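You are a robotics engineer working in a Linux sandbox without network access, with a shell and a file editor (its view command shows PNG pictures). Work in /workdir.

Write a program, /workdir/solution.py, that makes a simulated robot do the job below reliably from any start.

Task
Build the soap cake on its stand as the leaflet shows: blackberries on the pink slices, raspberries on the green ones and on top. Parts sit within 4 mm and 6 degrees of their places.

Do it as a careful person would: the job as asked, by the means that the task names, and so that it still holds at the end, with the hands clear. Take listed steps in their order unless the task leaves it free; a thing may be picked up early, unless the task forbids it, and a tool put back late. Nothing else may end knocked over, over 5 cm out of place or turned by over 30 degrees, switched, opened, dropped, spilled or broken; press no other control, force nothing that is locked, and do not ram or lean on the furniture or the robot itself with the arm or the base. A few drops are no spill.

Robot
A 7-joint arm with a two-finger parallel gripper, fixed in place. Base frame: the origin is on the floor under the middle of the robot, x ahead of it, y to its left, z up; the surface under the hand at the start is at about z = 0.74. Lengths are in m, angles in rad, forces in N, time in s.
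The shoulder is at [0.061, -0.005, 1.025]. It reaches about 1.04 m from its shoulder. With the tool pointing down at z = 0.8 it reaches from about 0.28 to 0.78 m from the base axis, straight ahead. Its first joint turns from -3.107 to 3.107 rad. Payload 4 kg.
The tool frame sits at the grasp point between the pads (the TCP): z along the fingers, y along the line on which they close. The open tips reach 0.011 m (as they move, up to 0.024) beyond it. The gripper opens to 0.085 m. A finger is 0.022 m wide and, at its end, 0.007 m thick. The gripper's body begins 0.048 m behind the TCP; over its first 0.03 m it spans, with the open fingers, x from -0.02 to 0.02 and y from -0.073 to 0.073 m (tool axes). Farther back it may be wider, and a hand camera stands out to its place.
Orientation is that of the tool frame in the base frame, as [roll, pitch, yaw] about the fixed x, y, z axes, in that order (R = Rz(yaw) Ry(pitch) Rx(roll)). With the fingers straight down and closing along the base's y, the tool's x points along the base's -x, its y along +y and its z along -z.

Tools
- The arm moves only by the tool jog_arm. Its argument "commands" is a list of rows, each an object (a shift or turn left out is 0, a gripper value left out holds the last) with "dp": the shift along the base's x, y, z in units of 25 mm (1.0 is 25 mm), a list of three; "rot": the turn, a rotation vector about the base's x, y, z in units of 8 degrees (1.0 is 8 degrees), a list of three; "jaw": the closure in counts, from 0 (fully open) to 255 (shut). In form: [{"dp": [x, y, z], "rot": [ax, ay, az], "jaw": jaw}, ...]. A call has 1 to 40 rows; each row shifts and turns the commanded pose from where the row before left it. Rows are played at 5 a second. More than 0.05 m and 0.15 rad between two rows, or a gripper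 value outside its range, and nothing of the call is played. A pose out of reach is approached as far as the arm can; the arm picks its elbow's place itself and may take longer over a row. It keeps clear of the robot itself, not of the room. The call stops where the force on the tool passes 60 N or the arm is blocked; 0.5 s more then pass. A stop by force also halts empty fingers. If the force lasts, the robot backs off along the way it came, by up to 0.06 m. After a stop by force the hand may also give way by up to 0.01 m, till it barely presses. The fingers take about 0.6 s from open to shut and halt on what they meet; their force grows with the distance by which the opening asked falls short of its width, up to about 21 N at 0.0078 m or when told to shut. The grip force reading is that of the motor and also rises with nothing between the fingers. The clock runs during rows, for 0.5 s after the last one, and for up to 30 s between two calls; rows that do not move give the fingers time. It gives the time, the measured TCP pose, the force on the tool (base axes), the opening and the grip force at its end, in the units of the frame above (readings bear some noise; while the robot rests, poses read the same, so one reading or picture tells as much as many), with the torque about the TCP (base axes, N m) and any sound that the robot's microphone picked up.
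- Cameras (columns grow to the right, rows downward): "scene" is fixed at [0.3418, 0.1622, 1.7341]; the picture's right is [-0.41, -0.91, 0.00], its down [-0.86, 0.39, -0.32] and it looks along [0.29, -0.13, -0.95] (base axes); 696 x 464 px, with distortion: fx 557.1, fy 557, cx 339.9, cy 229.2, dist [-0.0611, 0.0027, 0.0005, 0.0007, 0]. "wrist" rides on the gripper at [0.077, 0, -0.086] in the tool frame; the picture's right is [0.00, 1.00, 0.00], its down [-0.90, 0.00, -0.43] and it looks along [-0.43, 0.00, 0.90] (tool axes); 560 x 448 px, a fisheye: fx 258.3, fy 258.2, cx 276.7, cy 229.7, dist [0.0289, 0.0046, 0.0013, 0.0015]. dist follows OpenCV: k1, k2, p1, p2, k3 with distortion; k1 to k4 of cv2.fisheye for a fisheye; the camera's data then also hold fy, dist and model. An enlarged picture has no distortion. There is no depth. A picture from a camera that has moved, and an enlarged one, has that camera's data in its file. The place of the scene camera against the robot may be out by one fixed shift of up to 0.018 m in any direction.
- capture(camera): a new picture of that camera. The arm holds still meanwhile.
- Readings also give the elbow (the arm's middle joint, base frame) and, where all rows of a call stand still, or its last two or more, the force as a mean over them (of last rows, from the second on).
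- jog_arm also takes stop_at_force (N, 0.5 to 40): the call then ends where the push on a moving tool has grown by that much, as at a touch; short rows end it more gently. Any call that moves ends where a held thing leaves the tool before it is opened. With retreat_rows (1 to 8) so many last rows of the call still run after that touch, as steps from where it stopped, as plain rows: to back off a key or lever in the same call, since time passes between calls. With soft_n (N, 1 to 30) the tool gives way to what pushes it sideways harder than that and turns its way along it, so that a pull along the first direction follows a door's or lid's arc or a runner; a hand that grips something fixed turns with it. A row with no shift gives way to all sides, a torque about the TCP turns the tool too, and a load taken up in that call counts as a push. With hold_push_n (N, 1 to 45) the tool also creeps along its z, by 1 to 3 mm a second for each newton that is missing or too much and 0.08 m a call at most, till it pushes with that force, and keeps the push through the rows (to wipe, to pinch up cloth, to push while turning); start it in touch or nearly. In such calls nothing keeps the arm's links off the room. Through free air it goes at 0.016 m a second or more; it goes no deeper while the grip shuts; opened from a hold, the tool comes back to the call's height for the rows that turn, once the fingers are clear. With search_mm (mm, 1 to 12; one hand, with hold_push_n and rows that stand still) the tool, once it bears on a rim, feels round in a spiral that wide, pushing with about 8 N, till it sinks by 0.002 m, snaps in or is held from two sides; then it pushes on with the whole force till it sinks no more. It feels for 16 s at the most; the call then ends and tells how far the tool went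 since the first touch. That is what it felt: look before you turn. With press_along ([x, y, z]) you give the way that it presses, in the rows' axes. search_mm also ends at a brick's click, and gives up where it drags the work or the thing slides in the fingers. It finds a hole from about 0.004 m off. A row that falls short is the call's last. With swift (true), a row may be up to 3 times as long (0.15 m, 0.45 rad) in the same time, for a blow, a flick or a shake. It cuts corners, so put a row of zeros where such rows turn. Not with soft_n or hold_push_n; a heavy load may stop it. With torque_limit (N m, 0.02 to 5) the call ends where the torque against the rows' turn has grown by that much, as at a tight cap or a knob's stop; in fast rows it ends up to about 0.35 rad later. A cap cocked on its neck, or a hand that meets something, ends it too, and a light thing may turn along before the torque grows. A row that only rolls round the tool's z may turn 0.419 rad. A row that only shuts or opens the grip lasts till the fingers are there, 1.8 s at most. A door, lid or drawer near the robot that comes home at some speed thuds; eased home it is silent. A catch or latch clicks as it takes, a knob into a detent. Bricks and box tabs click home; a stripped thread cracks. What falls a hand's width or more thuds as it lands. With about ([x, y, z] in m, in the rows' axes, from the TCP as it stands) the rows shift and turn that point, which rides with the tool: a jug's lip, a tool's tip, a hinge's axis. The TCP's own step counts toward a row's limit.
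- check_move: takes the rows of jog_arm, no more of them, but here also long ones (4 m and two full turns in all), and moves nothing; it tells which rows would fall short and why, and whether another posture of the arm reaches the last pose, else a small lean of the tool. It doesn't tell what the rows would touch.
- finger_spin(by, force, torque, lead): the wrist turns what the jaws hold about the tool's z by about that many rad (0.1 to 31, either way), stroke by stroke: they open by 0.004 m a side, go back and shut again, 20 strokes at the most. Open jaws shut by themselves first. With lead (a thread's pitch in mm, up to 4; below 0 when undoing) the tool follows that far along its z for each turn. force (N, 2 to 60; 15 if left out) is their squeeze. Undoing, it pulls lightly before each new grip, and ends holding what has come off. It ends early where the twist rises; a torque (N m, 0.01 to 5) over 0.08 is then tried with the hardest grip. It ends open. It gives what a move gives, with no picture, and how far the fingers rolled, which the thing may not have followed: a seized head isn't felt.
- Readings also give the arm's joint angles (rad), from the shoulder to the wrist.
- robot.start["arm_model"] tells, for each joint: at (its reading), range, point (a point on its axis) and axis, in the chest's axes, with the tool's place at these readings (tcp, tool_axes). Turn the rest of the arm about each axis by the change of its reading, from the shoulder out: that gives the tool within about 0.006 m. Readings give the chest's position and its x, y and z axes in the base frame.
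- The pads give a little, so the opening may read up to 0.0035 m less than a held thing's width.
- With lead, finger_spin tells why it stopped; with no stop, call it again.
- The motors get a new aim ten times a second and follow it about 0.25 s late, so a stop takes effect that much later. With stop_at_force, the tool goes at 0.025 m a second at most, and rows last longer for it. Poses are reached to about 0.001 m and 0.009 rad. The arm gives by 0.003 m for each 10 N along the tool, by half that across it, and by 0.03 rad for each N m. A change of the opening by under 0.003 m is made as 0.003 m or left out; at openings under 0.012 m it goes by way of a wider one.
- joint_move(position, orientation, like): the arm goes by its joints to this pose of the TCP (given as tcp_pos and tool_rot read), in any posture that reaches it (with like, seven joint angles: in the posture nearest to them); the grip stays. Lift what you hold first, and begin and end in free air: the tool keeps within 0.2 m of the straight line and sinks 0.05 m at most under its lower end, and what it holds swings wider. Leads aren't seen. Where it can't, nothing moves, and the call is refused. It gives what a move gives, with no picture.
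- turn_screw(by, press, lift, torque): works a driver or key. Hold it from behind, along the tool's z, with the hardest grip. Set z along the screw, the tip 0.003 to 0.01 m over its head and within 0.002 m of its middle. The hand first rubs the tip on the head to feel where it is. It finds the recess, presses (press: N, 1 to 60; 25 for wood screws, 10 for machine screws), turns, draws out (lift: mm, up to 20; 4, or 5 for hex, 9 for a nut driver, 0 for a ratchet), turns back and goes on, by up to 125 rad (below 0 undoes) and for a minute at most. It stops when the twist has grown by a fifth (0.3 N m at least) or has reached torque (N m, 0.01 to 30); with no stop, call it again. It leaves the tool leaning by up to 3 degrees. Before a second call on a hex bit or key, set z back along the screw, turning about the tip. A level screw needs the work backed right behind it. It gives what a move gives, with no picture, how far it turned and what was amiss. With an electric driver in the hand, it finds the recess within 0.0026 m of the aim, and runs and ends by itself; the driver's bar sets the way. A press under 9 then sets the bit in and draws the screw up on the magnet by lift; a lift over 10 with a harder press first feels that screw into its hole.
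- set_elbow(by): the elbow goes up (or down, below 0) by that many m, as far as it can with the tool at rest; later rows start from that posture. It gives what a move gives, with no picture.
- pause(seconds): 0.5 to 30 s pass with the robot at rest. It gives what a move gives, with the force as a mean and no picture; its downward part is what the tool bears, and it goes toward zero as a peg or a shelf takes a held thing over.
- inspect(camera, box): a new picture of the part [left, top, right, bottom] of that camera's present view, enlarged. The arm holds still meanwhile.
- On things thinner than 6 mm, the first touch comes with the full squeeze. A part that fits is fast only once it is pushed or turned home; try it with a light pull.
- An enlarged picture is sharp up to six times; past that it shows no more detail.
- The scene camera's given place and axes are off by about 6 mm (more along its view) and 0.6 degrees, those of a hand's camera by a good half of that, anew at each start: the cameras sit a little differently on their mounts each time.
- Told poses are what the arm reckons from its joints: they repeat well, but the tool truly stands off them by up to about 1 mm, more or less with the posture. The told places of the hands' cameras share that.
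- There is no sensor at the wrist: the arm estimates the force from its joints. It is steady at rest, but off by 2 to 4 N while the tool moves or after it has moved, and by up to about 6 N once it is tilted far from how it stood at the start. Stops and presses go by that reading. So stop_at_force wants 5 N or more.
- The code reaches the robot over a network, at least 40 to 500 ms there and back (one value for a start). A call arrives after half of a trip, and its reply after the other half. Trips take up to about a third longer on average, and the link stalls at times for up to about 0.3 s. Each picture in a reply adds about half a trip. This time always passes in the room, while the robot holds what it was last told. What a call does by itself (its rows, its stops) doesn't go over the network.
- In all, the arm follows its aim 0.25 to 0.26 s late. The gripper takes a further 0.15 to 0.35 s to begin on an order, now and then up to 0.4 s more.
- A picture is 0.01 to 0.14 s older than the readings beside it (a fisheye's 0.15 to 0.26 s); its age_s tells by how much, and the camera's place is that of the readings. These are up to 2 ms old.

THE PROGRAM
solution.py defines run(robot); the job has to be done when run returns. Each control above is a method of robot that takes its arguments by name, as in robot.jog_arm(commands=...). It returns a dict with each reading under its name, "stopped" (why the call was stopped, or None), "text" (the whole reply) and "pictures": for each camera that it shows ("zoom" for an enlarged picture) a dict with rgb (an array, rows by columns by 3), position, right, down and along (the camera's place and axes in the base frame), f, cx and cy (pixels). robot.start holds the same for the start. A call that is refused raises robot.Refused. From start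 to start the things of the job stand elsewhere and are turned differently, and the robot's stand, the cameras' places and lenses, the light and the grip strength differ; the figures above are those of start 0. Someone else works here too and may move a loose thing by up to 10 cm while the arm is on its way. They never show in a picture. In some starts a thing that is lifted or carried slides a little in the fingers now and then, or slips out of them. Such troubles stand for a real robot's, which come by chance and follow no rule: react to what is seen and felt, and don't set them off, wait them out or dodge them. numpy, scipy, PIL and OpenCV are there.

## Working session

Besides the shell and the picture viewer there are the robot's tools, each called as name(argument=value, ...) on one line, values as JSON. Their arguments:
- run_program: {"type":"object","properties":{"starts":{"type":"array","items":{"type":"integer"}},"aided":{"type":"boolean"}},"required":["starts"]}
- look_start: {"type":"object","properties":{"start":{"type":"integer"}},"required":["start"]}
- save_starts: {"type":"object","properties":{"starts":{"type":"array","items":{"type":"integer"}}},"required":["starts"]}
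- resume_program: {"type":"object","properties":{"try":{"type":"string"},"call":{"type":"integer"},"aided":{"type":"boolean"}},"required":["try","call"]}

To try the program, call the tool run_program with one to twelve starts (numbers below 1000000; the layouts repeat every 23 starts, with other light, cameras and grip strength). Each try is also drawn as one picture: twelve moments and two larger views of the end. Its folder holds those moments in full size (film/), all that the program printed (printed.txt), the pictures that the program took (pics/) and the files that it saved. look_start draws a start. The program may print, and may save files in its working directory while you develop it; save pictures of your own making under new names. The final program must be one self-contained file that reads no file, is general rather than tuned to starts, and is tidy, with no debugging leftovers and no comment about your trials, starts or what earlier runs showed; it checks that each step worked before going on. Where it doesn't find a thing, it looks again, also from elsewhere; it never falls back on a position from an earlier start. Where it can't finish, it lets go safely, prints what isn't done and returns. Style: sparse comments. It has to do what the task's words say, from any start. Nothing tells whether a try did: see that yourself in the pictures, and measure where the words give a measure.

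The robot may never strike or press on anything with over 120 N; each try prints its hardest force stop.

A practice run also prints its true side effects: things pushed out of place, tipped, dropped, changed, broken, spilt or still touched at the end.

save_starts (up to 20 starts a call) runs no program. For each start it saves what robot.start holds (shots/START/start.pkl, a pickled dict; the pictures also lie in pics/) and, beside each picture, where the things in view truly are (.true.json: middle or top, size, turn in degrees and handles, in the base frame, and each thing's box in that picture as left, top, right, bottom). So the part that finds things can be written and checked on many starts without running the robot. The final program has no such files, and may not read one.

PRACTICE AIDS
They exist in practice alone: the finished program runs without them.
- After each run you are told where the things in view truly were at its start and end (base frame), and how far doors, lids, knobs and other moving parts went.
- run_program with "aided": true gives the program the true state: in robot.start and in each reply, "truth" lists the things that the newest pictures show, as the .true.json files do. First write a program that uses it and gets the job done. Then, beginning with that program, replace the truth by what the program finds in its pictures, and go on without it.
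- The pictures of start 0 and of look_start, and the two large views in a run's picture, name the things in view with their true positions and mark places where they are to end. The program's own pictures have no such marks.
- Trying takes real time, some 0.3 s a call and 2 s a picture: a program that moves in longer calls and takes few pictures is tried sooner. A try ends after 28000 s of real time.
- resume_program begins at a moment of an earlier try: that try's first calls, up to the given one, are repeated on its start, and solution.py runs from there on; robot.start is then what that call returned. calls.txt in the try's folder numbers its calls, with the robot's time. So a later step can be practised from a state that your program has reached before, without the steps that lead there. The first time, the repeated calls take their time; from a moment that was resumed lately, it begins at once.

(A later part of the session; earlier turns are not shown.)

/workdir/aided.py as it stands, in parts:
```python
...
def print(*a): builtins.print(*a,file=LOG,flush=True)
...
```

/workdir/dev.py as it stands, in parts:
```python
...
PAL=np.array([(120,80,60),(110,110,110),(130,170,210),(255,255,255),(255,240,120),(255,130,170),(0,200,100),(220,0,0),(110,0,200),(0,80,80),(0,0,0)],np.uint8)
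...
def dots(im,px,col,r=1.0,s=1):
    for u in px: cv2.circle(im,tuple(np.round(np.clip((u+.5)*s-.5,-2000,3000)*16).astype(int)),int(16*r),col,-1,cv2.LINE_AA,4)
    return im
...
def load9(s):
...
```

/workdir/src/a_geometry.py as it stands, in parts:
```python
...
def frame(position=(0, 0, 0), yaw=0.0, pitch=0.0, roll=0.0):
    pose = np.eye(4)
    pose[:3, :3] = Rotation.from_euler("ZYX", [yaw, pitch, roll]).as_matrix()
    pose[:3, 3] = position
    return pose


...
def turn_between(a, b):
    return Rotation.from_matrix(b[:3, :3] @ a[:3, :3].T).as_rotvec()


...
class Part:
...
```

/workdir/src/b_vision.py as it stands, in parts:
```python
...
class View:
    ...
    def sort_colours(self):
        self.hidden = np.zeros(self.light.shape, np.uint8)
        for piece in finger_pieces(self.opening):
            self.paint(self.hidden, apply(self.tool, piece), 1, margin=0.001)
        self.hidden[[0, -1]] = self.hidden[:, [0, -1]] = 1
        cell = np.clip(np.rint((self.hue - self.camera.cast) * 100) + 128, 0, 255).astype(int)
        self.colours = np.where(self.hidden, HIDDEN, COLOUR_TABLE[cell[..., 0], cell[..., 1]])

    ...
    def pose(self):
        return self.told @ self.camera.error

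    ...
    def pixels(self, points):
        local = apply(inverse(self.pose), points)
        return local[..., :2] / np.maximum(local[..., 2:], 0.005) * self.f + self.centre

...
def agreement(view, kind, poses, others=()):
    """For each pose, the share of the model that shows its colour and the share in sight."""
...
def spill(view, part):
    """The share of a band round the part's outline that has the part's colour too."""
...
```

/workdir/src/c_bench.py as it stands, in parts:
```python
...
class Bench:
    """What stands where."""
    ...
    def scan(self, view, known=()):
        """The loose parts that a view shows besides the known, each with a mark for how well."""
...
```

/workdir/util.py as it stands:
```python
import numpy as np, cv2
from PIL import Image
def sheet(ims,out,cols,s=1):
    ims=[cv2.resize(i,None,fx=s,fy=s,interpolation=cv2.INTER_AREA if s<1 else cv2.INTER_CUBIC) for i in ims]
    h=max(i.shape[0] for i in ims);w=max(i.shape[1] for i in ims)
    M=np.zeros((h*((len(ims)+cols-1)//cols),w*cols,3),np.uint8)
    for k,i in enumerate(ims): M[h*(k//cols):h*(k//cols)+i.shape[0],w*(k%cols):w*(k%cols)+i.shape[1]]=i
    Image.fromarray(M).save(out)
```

```bash
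cd /workdir && cat > t3.py <<'E'
from dev import *
ims=[]
for s in (1,2,5,7):
    D,cam,V,st,t=load9(s); V=V[:5]
    for v in V: v.sort_colours()
    B=Bench(st,V)
    T=[t for t in {tuple(t['centre']):t for t in D['truth']}.values() if t['name'].startswith('pink')]
    for i,v in enumerate(V):
        seeds=[]; o=Bench.identify
        def idf(self,view,colour,pixel):
            r=o(self,view,colour,pixel); seeds.append((colour,pixel,r)); return r
        Bench.identify=idf; F=B.scan(v); Bench.identify=o
        for t in T:
            p=Part(PINK_SLICE,frame(np.r_[t['centre'][:2],0.744],np.radians(t['yaw'])))
            if agreement(v,p.kind,p.pose[None])[1][0]<0.8: continue
            e=fit([p],[v],np.array([0.005, 0.005, 0, 0, 0, 0.1]), reaches=(0.004, 0.003)); sh,seen=agreement(v,p.kind,p.pose[None])
            u=v.pixels(p.middle); c,px,(sc,q)=min([x for x in seeds if x[0]==PINK],key=lambda x:np.linalg.norm(x[1]-u))
            bad=q is None or q.kind is not p.kind or np.linalg.norm(turn_between(q.pose,p.pose))>0.2
            if bad or sc<0.7:
                print(s,i,'true',round(sh[0],2),round(e,2),round(spill(v,p),2),'seed off',(px-u).round(),'found',round(sc,2),q and q.kind.name,'BAD'*bad)
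                if bad: ims.append(cv2.resize(cv2.getRectSubPix(dots(PAL[v.colours],[px],(0,0,255),2),(100,100),tuple(u.astype(float))),None,fx=2.5,fy=2.5,interpolation=0))
sheet(ims[:18],'tmp/a.png',6)
E
python3 t3.py
```

```text
Traceback (most recent call last):
  File "/workdir/t3.py", line 20, in <module>
    print(s,i,'true',round(sh[0],2),round(e,2),round(spill(v,p),2),'seed off',(px-u).round(),'found',round(sc,2),q and q.kind.name,'BAD'*bad)
                                                                                                                                   ~~~~~^~~~
TypeError: can't multiply sequence by non-int of type 'numpy.bool'
```

View /workdir/tmp/a.png

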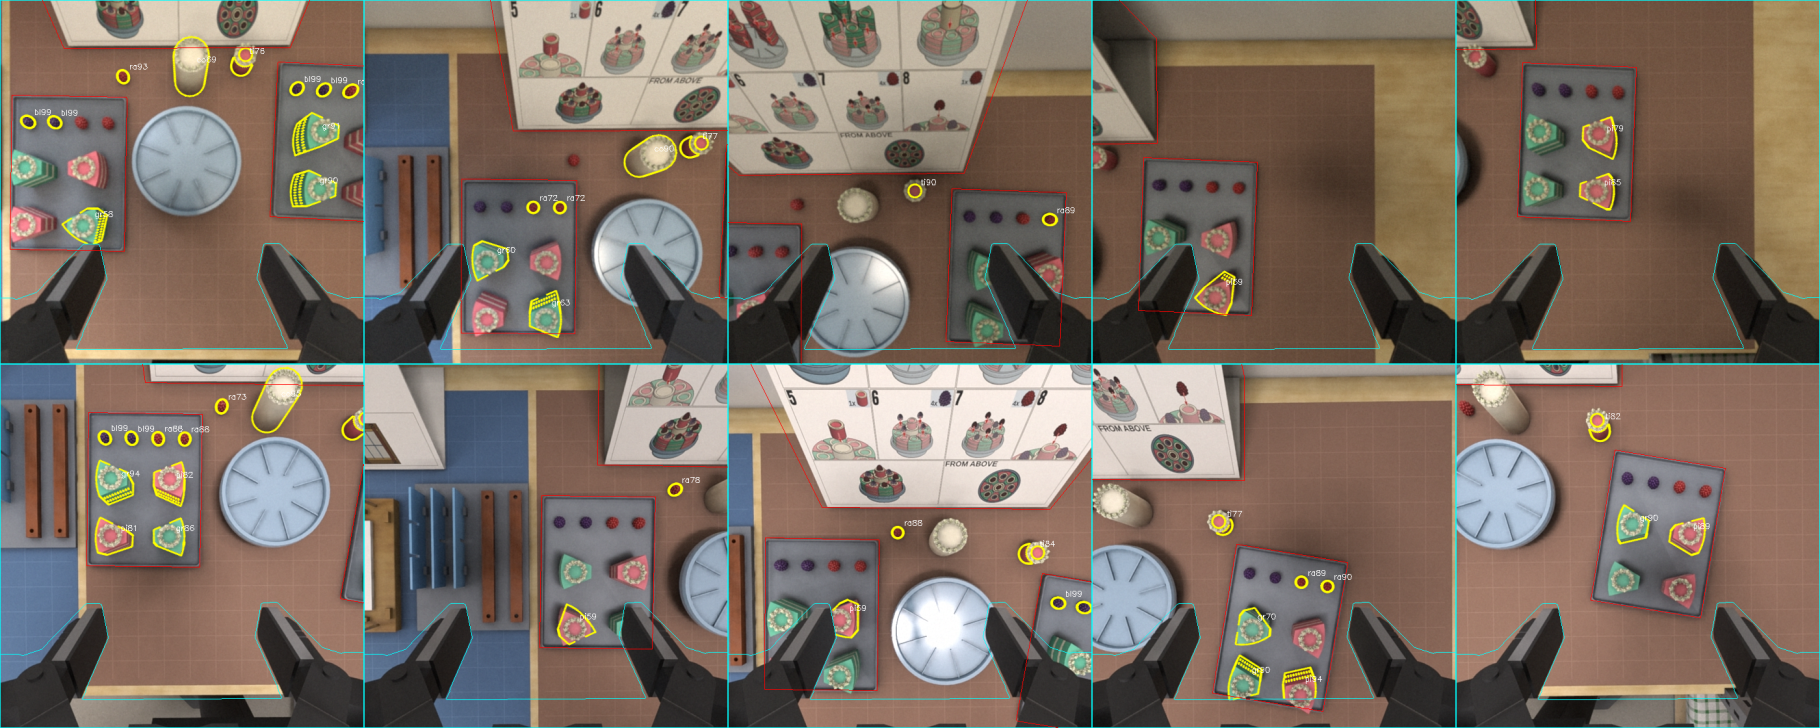

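```bash
cd /workdir && ls && ls src && cat src/a_geometry.py
```

```text
aided.py
ana.py
base.py
col.py
col2.py
dev.py
fit2.py
fit3.py
fit_slice.py
fit_stand.py
geo.py
mont.py
pics
runs
shots
solution.py
src
start0
t1.py
t2.py
t3.py
tmp
util.py
a_geometry.py
b_vision.py
c_bench.py
"""Builds the soap cake on its stand, guided by the wrist camera.

Every part has a small 3-D model. Its colours find it in a picture and its edges
give its pose: on the table, in the fingers and at last on the cake.
"""
import itertools

import cv2
import numpy as np
from scipy.spatial import ConvexHull
from scipy.spatial.transform import Rotation

TABLE = 0.740
TRAY_FLOOR = 0.004
STAND_FLOOR = 0.046
SLICE_RADIUS = 0.056
RING_HEIGHT = 0.007
UP = np.array([0.0, 0.0, 1.0])
FLIP = np.diag([1.0, -1.0, -1.0, 1.0])


# ---------------------------------------------------------------- geometry

def wrap(angle, period=2 * np.pi):
    return (angle + period / 2) % period - period / 2


def unit(v):
    return v / (np.linalg.norm(v, axis=-1, keepdims=True) + 1e-12)


def frame(position=(0, 0, 0), yaw=0.0, pitch=0.0, roll=0.0):
    pose = np.eye(4)
    pose[:3, :3] = Rotation.from_euler("ZYX", [yaw, pitch, roll]).as_matrix()
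    pose[:3, 3] = position
    return pose


def shifted(pose, by):
    pose = pose.copy()
    pose[:3, 3] += by
    return pose


def twist(step, centre=np.zeros(3)):
    """The motion that turns by step[3:] about centre and shifts by step[:3]."""
    pose = np.eye(4)
    pose[:3, :3] = Rotation.from_rotvec(step[3:]).as_matrix()
    pose[:3, 3] = step[:3] + centre - pose[:3, :3] @ centre
    return pose


def inverse(pose):
    return np.linalg.inv(pose)


def apply(pose, points):
    return points @ pose[:3, :3].T + pose[:3, 3]


def turn_between(a, b):
    return Rotation.from_matrix(b[:3, :3] @ a[:3, :3].T).as_rotvec()


def yaw_of(pose):
    return np.arctan2(pose[1, 0], pose[0, 0])


def tilt_of(pose):
    return np.arccos(np.clip(pose[2, 2], -1, 1))


def circle(radius, z=0.0, count=36, x=0.0):
    angles = np.arange(count) * 2 * np.pi / count
    return np.c_[x + radius * np.cos(angles), radius * np.sin(angles), np.full(count, z)]


def lathe(profile, count=36, x=0.0):
    return np.vstack([circle(r, z, count, x) for r, z in profile])


def box(xs, ys, zs):
    return np.array(list(itertools.product(xs, ys, zs)), float)


def along_loop(corners, spacing):
    """Evenly spaced points on a closed polygon, with its direction at each."""
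    sides = np.roll(corners, -1, axis=0) - corners
    lengths = np.linalg.norm(sides, axis=1)
    ends = np.cumsum(lengths)
    at = np.arange(spacing / 2, ends[-1], spacing)
    side = np.searchsorted(ends, at)
    directions = unit(sides)[side]
    return corners[side] + directions * (at - ends[side] + lengths[side])[:, None], directions


class Solid:
    """A convex body."""

    def __init__(self, points):
        hull = ConvexHull(points)
        self.corners = points[hull.vertices]
        _, first = np.unique(hull.equations.round(4) + 0.0, axis=0, return_index=True)
        self.normals, self.offsets = hull.equations[first, :3], hull.equations[first, 3]
        self.middle = (points.min(0) + points.max(0)) / 2
        self.radius = np.linalg.norm(points - self.middle, axis=1).max()

    def distance(self, points):
        return (points @ self.normals.T + self.offsets).max(-1)

    def exit(self, points, directions, margin=0.0):
        """How far each ray runs till it leaves the body; 0 where it misses."""
        gap = margin - points @ self.normals.T - self.offsets
        rate = directions @ self.normals.T + 1e-12
        enter = np.where(rate < 0, gap / rate, -np.inf).max(-1)
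        leave = np.where(rate > 0, gap / rate, np.inf).min(-1)
        return np.where(enter < leave, np.maximum(leave, 0), 0)


# ---------------------------------------------------------------- the parts

MAT, TRAY, STEEL, PAPER, CREAM, PINK, GREEN, RED, PURPLE, OTHER, HIDDEN = range(11)

# Hues are (log R/G, log B/G) less those of the mat.
HUES = {
    MAT: [(0, 0), (0.08, -0.05), (0.06, 0.06)],
    TRAY: [(-0.28, 0.19)],
    STEEL: [(-0.365, 0.245)],
    PAPER: [(-0.21, 0.11)],
    CREAM: [(-0.21, 0.02), (-0.26, -0.12), (-0.15, -0.02), (-0.33, -0.02)],
    PINK: [(0.33, 0.21), (0.48, 0.2)],
    GREEN: [(-0.75, -0.03)],
    RED: [(0.72, 0.12), (1.0, 0.1)],
    PURPLE: [(0.0, 0.56), (0.2, 0.85)],
    OTHER: [(-0.52, 0.42), (-0.1, -0.22), (0.28, -0.28)],
}
PUREST = {STEEL: (-0.42, 0.28), CREAM: (-0.26, -0.03), PINK: (0.65, 0.2),
          GREEN: (-0.95, -0.05), RED: (1.1, 0.1), PURPLE: (0.3, 1.0)}


class Kind:
    """The model of a part, with its origin in the middle of its foot and z up."""

    def __init__(self, name, colour, body, width=0.0, grip_height=0.0, seat=0.0):
        self.name, self.colour = name, colour
        self.width, self.grip_height, self.seat = width, grip_height, seat
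        self.body = self.solid = Solid(body)
        self.height = body[:, 2].max()
        self.ring = None
        self.round = True
        self.rests = [np.eye(4)]
        self.spots = np.zeros((0, 8))   # point, normal, colour, area
        self.lines = np.zeros((0, 9))   # point, direction away from the colour, normal

    def add_spots(self, points, normals, colour, area):
        rest = np.broadcast_to(normals, points.shape), np.tile([colour, area], (len(points), 1))
        self.spots = np.vstack([self.spots, np.hstack([points, *rest])])

    def add_line(self, points, away, normals):
        rest = np.broadcast_to(away, points.shape), np.broadcast_to(normals, points.shape)
        self.lines = np.vstack([self.lines, np.hstack([points, *rest])])

    def add_faces(self, outline, levels, ring_x, ring_inner):
        """Colours of a prism with a ring of piped cream on its top."""
        pitch = np.ptp(outline[:, 0]) / 11
        rim, directions = along_loop(outline, 1.5 * pitch)
        for z in levels:
            self.add_spots(rim + z * UP, np.cross(directions, UP), self.colour, 3)
        steps = np.arange(-7, 8) * pitch
        grid = box(steps, steps, [0])
        grid = grid[self.body.distance(grid + self.height / 2 * UP) < -0.002]
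        radius = np.hypot(grid[:, 0] - ring_x, grid[:, 1])
        bare = (radius < ring_inner - 0.002) | (radius > ring_inner + 0.009)
        self.add_spots(grid[::2], -UP, self.colour, 2)
        self.add_spots(grid[bare] + self.height * UP, UP, self.colour, 1.5)

        top, out = self.height, circle(1, count=18)
        self.add_spots(circle(ring_inner + 0.0037, top + 0.005, 18, ring_x), UP, CREAM, 2.5)
        self.add_spots(circle(ring_inner + 0.005, top + 0.004, 18, ring_x), unit(out + 0.3 * UP), CREAM, 2)
        ring = lathe([(ring_inner + 0.0078, top), (ring_inner + 0.0078, top + 0.004),
                      (ring_inner + 0.005, top + RING_HEIGHT)], 16, ring_x)
        self.ring = Solid(ring)
        self.solid = Solid(np.vstack([self.body.corners, ring]))

    def add_rest(self, down):
        """The pose in which it lies when this direction of its own points down."""
        pose = np.eye(4)
        pose[:3, :3] = Rotation.align_vectors([-UP], [down])[0].as_matrix()
        pose[:2, 3] = -apply(pose, self.body.middle)[:2]
        pose[2, 3] = -apply(pose, self.solid.corners)[:, 2].min()
        self.rests.append(pose)


def slice_kind(name, colour):
    inner, outer, gap, half, height = 0.030, 0.082, 0.0015, np.pi / 8, 0.047
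    nose = inner * np.tan(half) - gap / np.cos(half)
    arc = np.linspace(-1, 1, 7) * (half - gap / outer)
    outline = np.vstack([[inner, nose, 0], [inner, -nose, 0],
                         outer * np.c_[np.cos(arc), np.sin(arc), 0 * arc]]) - [SLICE_RADIUS, 0, 0]
    kind = Kind(name, colour, np.vstack([outline, outline + height * UP]), 0.052, 0.025, 0.0012)
    kind.round = False
    kind.add_faces(outline, (0.007, 0.023, 0.040), kind.seat, 0.012)
    rim, directions = along_loop(outline, 0.005)
    for stripe, side in itertools.product((0.0148, 0.0315), (-1, 1)):
        kind.add_line(rim + (stripe + 0.0022 * side) * UP, -side * UP, np.cross(directions, UP))
    for down in ([-np.sin(half), np.cos(half), 0], [-np.sin(half), -np.cos(half), 0], [1, 0, 0], UP):
        kind.add_rest(down)
    return kind


def drum_kind(name, colour, radius, height, ring_inner, grip_height):
    profile = [(radius - 0.0018, 0), (radius, 0.0018), (radius, height)]
    kind = Kind(name, colour, lathe(profile, 24), 2 * radius, grip_height)
    kind.add_faces(circle(radius), height * np.array([0.5, 0.7, 0.9]), 0, ring_inner)
    if colour == CREAM:
        kind.body, kind.ring = kind.solid, None
    else:
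        kind.add_line(circle(radius, height), UP, circle(1))
        kind.add_line(circle(ring_inner, height + 0.0035), circle(1), UP)
    kind.add_rest([1, 0, 0])
    kind.add_rest(UP)
    return kind


def berry_kind(name, colour):
    radius, middle = 0.0107, 0.0092
    angles = np.radians([-50, -25, 0, 22, 45, 67, 85])
    body = lathe(np.c_[radius * np.cos(angles), middle + radius * np.sin(angles)], 16)
    kind = Kind(name, colour, body, 0.0195, 0.002)
    outward = unit(body - middle * UP)
    kind.add_spots(body - 0.0015 * outward, outward, colour, 1)
    kind.solid = Solid(lathe([(radius, 0), (radius, 0.012), (0.005, 0.021)], 8))
    return kind


def stand_kind():
    kind = Kind("stand", STEEL, lathe([(0.094, 0.037), (0.094, 0.045), (0.0915, 0.052)], 60))
    kind.solid = Solid(lathe([(0.095, 0), (0.095, 0.052)], 24))
    return kind


PINK_SLICE = slice_kind("pink slice", PINK)
GREEN_SLICE = slice_kind("green slice", GREEN)
CORE = drum_kind("core", CREAM, 0.0283, 0.069, 0.020, 0.056)
TIER = drum_kind("tier", PINK, 0.0187, 0.0285, 0.0115, 0.010)
BLACKBERRY = berry_kind("blackberry", PURPLE)
RASPBERRY = berry_kind("raspberry", RED)
STAND = stand_kind()
KINDS = (PINK_SLICE, GREEN_SLICE, CORE, TIER, BLACKBERRY, RASPBERRY)
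BERRIES = (BLACKBERRY, RASPBERRY)


class Part:
    def __init__(self, kind, pose):
        self.kind, self.pose = kind, pose

    @property
    def middle(self):
        return apply(self.pose, self.kind.solid.middle)

    def distance(self, points):
        return self.kind.solid.distance(apply(inverse(self.pose), points))

    def exit(self, points, directions, margin=0.0):
        local = apply(inverse(self.pose), points)
        return self.kind.solid.exit(local, directions @ self.pose[:3, :3], margin)


# ---------------------------------------------------------------- the hand

def tip_depth(opening):
    """How far the fingertips reach beyond the TCP."""
    return np.sqrt(0.05715 ** 2 - (opening / 2 - 0.0051) ** 2) - 0.0325


def finger_pieces(opening):
    """Corner points of the convex pieces of both fingers and the palm, in tool axes."""
    y, z = opening / 2, tip_depth(opening)
    tip = box((-0.011, 0.011), (y, y + 0.007), [z])
    pad = box((-0.011, 0.011), (y, y + 0.012), [z - 0.032])
    joint = box((-0.014, 0.014), (y + 0.002, y + 0.031), [z - 0.047])
    link = box((-0.020, 0.020), (y + 0.010, y + 0.031), [z - 0.043])
    root = box((-0.020, 0.020), (0.006, max(0.045, y + 0.031)), [-0.070])
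    pieces = [np.vstack(pair) for pair in ((tip, pad), (pad, joint), (link, root))]
    pieces += [piece * [1, -1, 1] for piece in pieces]
    return pieces + [box((-0.020, 0.020), (-0.04, 0.04), (-0.048, -0.078))]


def hand_points(opening):
    """Points on the fingers, the body and the camera, in tool axes."""
    body = box((-0.04, 0.04), (-0.045, 0.045), (-0.075, -0.16))
    camera = box((0.04, 0.102), (-0.025, 0.025), (-0.072, -0.125))
    corners = np.array(finger_pieces(opening) + [body, camera])
    a, b = np.triu_indices(8, 1)
    points = [corners, (corners[:, a] + corners[:, b]) / 2]
    return np.unique(np.concatenate(points, axis=1).reshape(-1, 3).round(4), axis=0)
```

```bash
cd /workdir && cat src/b_vision.py
```

```text
# ---------------------------------------------------------------- seeing

def colour_table():
    names = np.array([name for name, hues in HUES.items() for _ in hues], np.uint8)
    hues = np.concatenate(list(HUES.values()))
    grid = np.stack(np.mgrid[-128:128, -128:128], -1) / 100
    return names[np.linalg.norm(grid[:, :, None] - hues, axis=-1).argmin(-1)]


COLOUR_TABLE = colour_table()


def log_colours(rgb):
    """The hue and the brightness of each pixel."""
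    log = np.log(cv2.GaussianBlur(rgb.astype(np.float32), (0, 0), 0.8) + 2)
    return log[..., ::2] - log[..., 1:2], log.mean(-1)


def camera_pose(picture):
    pose = np.eye(4)
    axes = np.array([picture["right"], picture["down"], picture["along"]]).T
    pose[:3, :3] = Rotation.from_matrix(axes).as_matrix()
    pose[:3, 3] = picture["position"]
    return pose


class Camera:
    """What is known of the wrist camera: its told mount, that mount's error, its colour cast."""

    def __init__(self, picture, tool):
        self.lens = picture
        self.mount = inverse(tool) @ camera_pose(picture)
        self.error = np.eye(4)
        self.cast = np.zeros(2, np.float32)

    def balance(self, views):
        """Takes the colour cast from the mat, the commonest reddish brown."""
        hues = np.vstack([view.hue[::4, ::4].reshape(-1, 2) for view in views])
        self.cast[:] = 0.24, -0.15
        for radius in (0.17, 0.12, 0.08, 0.05):
            self.cast[:] = np.median(hues[np.linalg.norm(hues - self.cast, axis=1) < radius], 0)

    def window(self, tool, points):
        """A square of the fisheye picture that holds these points."""
        local = apply(inverse(tool @ self.mount), points)
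        angle = np.arccos(unit(local)[:, 2:])
        pixels = unit(local[:, :2]) * angle * (1 + self.lens["dist"][0] * angle ** 2)
        pixels = pixels * self.lens["f"] + [self.lens["cx"], self.lens["cy"]]
        middle = (pixels.min(0) + pixels.max(0)) / 2
        half = np.clip(np.ptp(pixels, axis=0).max() / 2, 45, 165)
        height, width = self.lens["rgb"].shape[:2]
        middle = np.clip(middle, half + 20, [width - half - 20, height - half - 20])
        return [int(v) for v in np.r_[middle - half, middle + half]]


class View:
    """An enlarged wrist picture, sorted into colours."""

    def __init__(self, camera, picture, opening):
        self.camera, self.told = camera, camera_pose(picture)
        self.tool = self.told @ inverse(camera.mount)
        self.f, self.centre = picture["f"], np.array([picture["cx"], picture["cy"]])
        self.hue, self.light = log_colours(picture["rgb"])
        self.opening = opening
        self.sort_colours()

    def sort_colours(self):
        self.hidden = np.zeros(self.light.shape, np.uint8)
        for piece in finger_pieces(self.opening):
            self.paint(self.hidden, apply(self.tool, piece), 1, margin=0.001)
        self.hidden[[0, -1]] = self.hidden[:, [0, -1]] = 1
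        cell = np.clip(np.rint((self.hue - self.camera.cast) * 100) + 128, 0, 255).astype(int)
        self.colours = np.where(self.hidden, HIDDEN, COLOUR_TABLE[cell[..., 0], cell[..., 1]])

    @property
    def pose(self):
        return self.told @ self.camera.error

    @property
    def eye(self):
        return self.pose[:3, 3]

    def pixels(self, points):
        local = apply(inverse(self.pose), points)
        return local[..., :2] / np.maximum(local[..., 2:], 0.005) * self.f + self.centre

    def pixel_size(self, points):
        return np.maximum(apply(inverse(self.pose), points)[..., 2], 0.005) / self.f

    def rays(self, pixels):
        flat = (pixels - self.centre) / self.f
        return np.concatenate([flat, np.ones_like(flat[..., :1])], -1) @ self.pose[:3, :3].T

    def on_level(self, pixels, z):
        rays = self.rays(pixels)
        return self.eye + rays * (z - self.eye[2]) / np.minimum(rays[..., 2:], -0.05)

    def colours_at(self, points):
        height, width = self.colours.shape
        at = np.clip(np.rint(self.pixels(points)), 0, [width - 1, height - 1]).astype(int)
        return self.colours[at[..., 1], at[..., 0]]

    def paint(self, image, points, value, margin=0.0):
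        """Fills the outline of a convex body."""
        outline = cv2.convexHull(np.clip(self.pixels(points), -9999, 9999).round().astype(np.int32))
        cv2.fillConvexPoly(image, outline, value)
        if margin:
            thickness = 2 * margin / self.pixel_size(points.mean(0))
            cv2.polylines(image, [outline], True, value, int(np.clip(thickness, 1, 200)))

    @staticmethod
    def sample(image, pixels):
        pixels = pixels.astype(np.float32)
        return cv2.remap(image, pixels[..., 0], pixels[..., 1], cv2.INTER_LINEAR,
                         borderMode=cv2.BORDER_REPLICATE)


def screened(view, points, others):
    """Which of the points lie behind other parts."""
    toward = unit(view.eye - points)
    hidden = np.zeros(len(points), bool)
    for other in others:
        hidden |= other.exit(points, toward, 0.0005) > 0.002
    return hidden


def agreement(view, kind, poses, others=()):
    """For each pose, the share of the model that shows its colour and the share in sight."""
    spots, turns = kind.spots, poses[:, :3, :3].transpose(0, 2, 1)
    points = spots[:, :3] @ turns + poses[:, None, :3, 3]
    facing = (spots[:, 3:6] @ turns * unit(view.eye - points[:, :1])).sum(-1)
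    weights = np.maximum(facing, 0) * spots[:, 7]
    colours = view.colours_at(points)
    seen = weights * (colours != HIDDEN)
    if others:
        seen *= ~screened(view, points.mean(0), others)
    total = weights.sum(1)
    matching = (seen * (colours == spots[:, 6])).sum(1)
    return (matching + 0.5 * 0.02 * total) / (seen.sum(1) + 0.02 * total), seen.sum(1) / total


def best_pose(view, kind, poses, span, step, axes=np.eye(3)[:2], others=()):
    """The best match among the poses, each shifted over a grid along two axes."""
    steps = np.arange(-span, span + step / 2, step)
    shifts = box(steps, steps, [0])[:, :2] @ axes
    tried = np.repeat(np.array(poses), len(shifts), axis=0)
    tried[:, :3, 3] += np.tile(shifts, (len(poses), 1))
    share, seen = agreement(view, kind, tried, others)
    score = share * (0.7 + 0.3 * seen) - np.tile(np.linalg.norm(shifts, axis=1), len(poses))
    return tried[score.argmax()], score.max()


def spill(view, part):
    """The share of a band round the part's outline that has the part's colour too."""
    corners = apply(part.pose, part.kind.solid.corners)
    loop = cv2.convexHull(view.pixels(corners).astype(np.float32), returnPoints=False)[:, 0]
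    points = along_loop(corners[loop], 0.002)[0]
    outward = points - part.middle
    sight = unit(part.middle - view.eye)
    outward = unit(outward - np.outer(outward @ sight, sight))
    return np.mean(view.colours_at(points + 0.004 * outward) == part.kind.colour)


def spun(pose, centre, angles):
    return [twist(np.r_[0, 0, 0, angle * UP], centre) @ pose for angle in angles]


def model_edges(view, part, others):
    """Points on the part's visible edges, and in the picture the way out of its colour."""
    kind = part.kind
    corners = apply(part.pose, kind.body.corners)
    loop = cv2.convexHull(view.pixels(corners).astype(np.float32), returnPoints=False)[:, 0]
    points, directions = along_loop(corners[loop], kind.body.radius / 18)
    away = np.cross(directions, view.eye - points)
    away *= np.sign(((points - corners.mean(0)) * away).sum(1))[:, None]
    if kind.ring:
        eye, local = apply(inverse(part.pose), view.eye), apply(inverse(part.pose), points)
        beyond = local - 0.03 * unit(eye - local)
        clear = kind.ring.exit(beyond, unit(eye - local), 0.0012) == 0
        points, away = points[clear], away[clear]

    lines = apply(part.pose, kind.lines[:, :3])
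    line_away, normals = (kind.lines[:, k:k + 3] @ part.pose[:3, :3].T for k in (3, 6))
    toward = unit(view.eye - lines)
    across = np.cross(np.cross(line_away, normals), toward)
    across *= np.sign((across * line_away).sum(1))[:, None]
    facing = (normals * toward).sum(1) > 0.25
    points, away = np.vstack([points, lines[facing]]), unit(np.vstack([away, across[facing]]))

    keep = (view.colours_at(points) != HIDDEN) & ~screened(view, points, others)
    return points[keep], unit(away[keep] @ view.pose[:3, :2])


def find_edges(view, part, reach, others=()):
    """Model points, the normals of the sight planes through the edges found near them, and
    how many points were tried."""
    points, outward = model_edges(view, part, others)
    if not len(points):
        return points, points, 0
    pixels, sideways = view.pixels(points), outward[:, ::-1] * [1, -1]
    reach = reach / view.pixel_size(points)[:, None]
    step = np.maximum(reach / 14, 0.5)
    offsets = step * np.arange(-18, 19)
    line = pixels[:, None] + offsets[..., None] * outward[:, None]
    lanes = [line + (k * step * sideways)[:, None] for k in (-3, 0, 3)]
    hue = np.mean([view.sample(view.hue, lane) for lane in lanes], 0) - view.camera.cast
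    foreign = np.linalg.norm(hue - PUREST[part.kind.colour], axis=-1)
    if part.kind in BERRIES:
        foreign = np.maximum(foreign, 0.45)

    def rise(values):
        sums = values[:, :-2] + values[:, 1:-1] + values[:, 2:]
        return (sums[:, 4:] - sums[:, :-4]) / 3

    strength = rise(foreign)
    if part.kind.colour == CREAM:
        strength += 0.15 * abs(rise(view.sample(view.light, line)))
    covered = view.sample(view.hidden, line)
    strength[(covered[:, :-6] | covered[:, 6:]) > 0] = 0
    offsets, rows = offsets[:, 3:-3], np.arange(len(points))
    peak = (strength * np.exp(-(offsets / np.maximum(reach, 3)) ** 2))[:, 1:-1].argmax(1) + 1
    before, top, after = (strength[rows, peak + k] for k in (-1, 0, 1))
    between = np.clip((after - before) / (2 * np.maximum(2 * top - before - after, 1e-6)), -1, 1)
    found = pixels + outward * (offsets[rows, peak] + between * step[:, 0])[:, None]
    normals = unit(np.cross(view.rays(found), view.rays(found + sideways)))
    return points[top > 0.035], normals[top > 0.035], len(points)


def robust_weights(misses, pixel, reach):
    noise = np.maximum(np.maximum(0.0003, 0.6 * pixel), reach / 5)
    return 1 / np.hypot(noise, misses) / 2


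def fit(parts, views, spread, axes=np.eye(3), reaches=(0.005, 0.003, 0.002, 0.0015), others=()):
    """Moves the parts as one onto their edges and tells which share of the edges fits.

    spread is how far they may be off, along and about the axes."""
    prior = np.kron(np.eye(2), axes.T) / np.maximum(spread, 1e-6)[:, None]
    centre, total, share = parts[0].middle, np.zeros(6), 0.0
    for reach in reaches:
        found, tried = [], 0
        for view, part in itertools.product(views, parts):
            screens = [other for other in (*parts, *others) if other is not part]
            points, normals, count = find_edges(view, part, reach, screens)
            found.append(np.c_[normals, np.cross(points - centre, normals),
                               ((points - view.eye) * normals).sum(1), view.pixel_size(points)])
            tried += count
        found = np.vstack(found)
        slopes, misses, pixel = found[:, :6], found[:, 6], found[:, 7]
        step = np.zeros(6)
        for _ in range(4):
            weights = robust_weights(misses + slopes @ step, pixel, reach)
            step = np.linalg.lstsq(np.vstack([slopes * weights[:, None], prior]),
                                   -np.r_[misses * weights, prior @ total], rcond=None)[0]
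        for part in parts:
            part.pose = twist(step, centre) @ part.pose
        centre, total = centre + step[:3], total + step
        share = (abs(misses + slopes @ step) < np.maximum(0.001, 1.5 * pixel)).sum() / max(tried, 20)
    return share


def calibrate(camera, stand, views):
    """Finds the error of the camera's mount and the stand's place from views of its rim."""
    spread = np.array([0.005] * 3 + [0.01] * 3 + [0.05, 0.05, 0.0005])
    total, share = np.zeros(9), 0.0
    for reach in (0.012, 0.008, 0.005, 0.003, 0.002, 0.002):
        found, tried = [], 0
        for view in views:
            points, normals, count = find_edges(view, stand, reach)
            sight, axes = points - view.eye, view.pose[:3, :3]
            found.append(np.c_[-normals @ axes, np.cross(normals, sight) @ axes, normals,
                               (sight * normals).sum(1), view.pixel_size(points)])
            tried += count
        found = np.vstack(found)
        slopes, misses, pixel = found[:, :9], found[:, 9], found[:, 10]
        step = np.zeros(9)
        for _ in range(4):
            weights = robust_weights(misses + slopes @ step, pixel, reach) / 3
            step = np.linalg.lstsq(np.vstack([slopes * weights[:, None], np.diag(1 / spread)]),
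                                   -np.r_[misses * weights, total / spread], rcond=None)[0]
        camera.error = camera.error @ twist(step[:6])
        stand.pose = shifted(stand.pose, step[6:])
        total += step
        share = (abs(misses + slopes @ step) < 0.001).sum() / max(tried, 20)
    return share


def rib_yaw(stand, views):
    """The stand's turn, within half a slice of the base's axes, from its eight ribs."""
    angles = np.radians(np.arange(0, 360, 0.25))
    spokes = np.c_[np.cos(angles), np.sin(angles), 0 * angles]
    points = np.linspace(0.040, 0.076, 20)[:, None, None] * spokes
    points += stand.pose[:3, 3] + (STAND_FLOOR + 0.002) * UP
    contrast = 0
    for view in views:
        light = view.sample(view.light, view.pixels(points))
        ridge = abs(light - (np.roll(light, 14, 1) + np.roll(light, -14, 1)) / 2)
        contrast += np.minimum(ridge, 0.15) * (view.colours_at(points) != HIDDEN)
    folded = contrast.mean(0).reshape(8, -1).mean(0)
    folded = sum(np.roll(folded, k) * np.exp(-(k / 10) ** 2) for k in range(-25, 26))
    return wrap(angles[folded.argmax()] - np.pi / 8, np.pi / 4)
```

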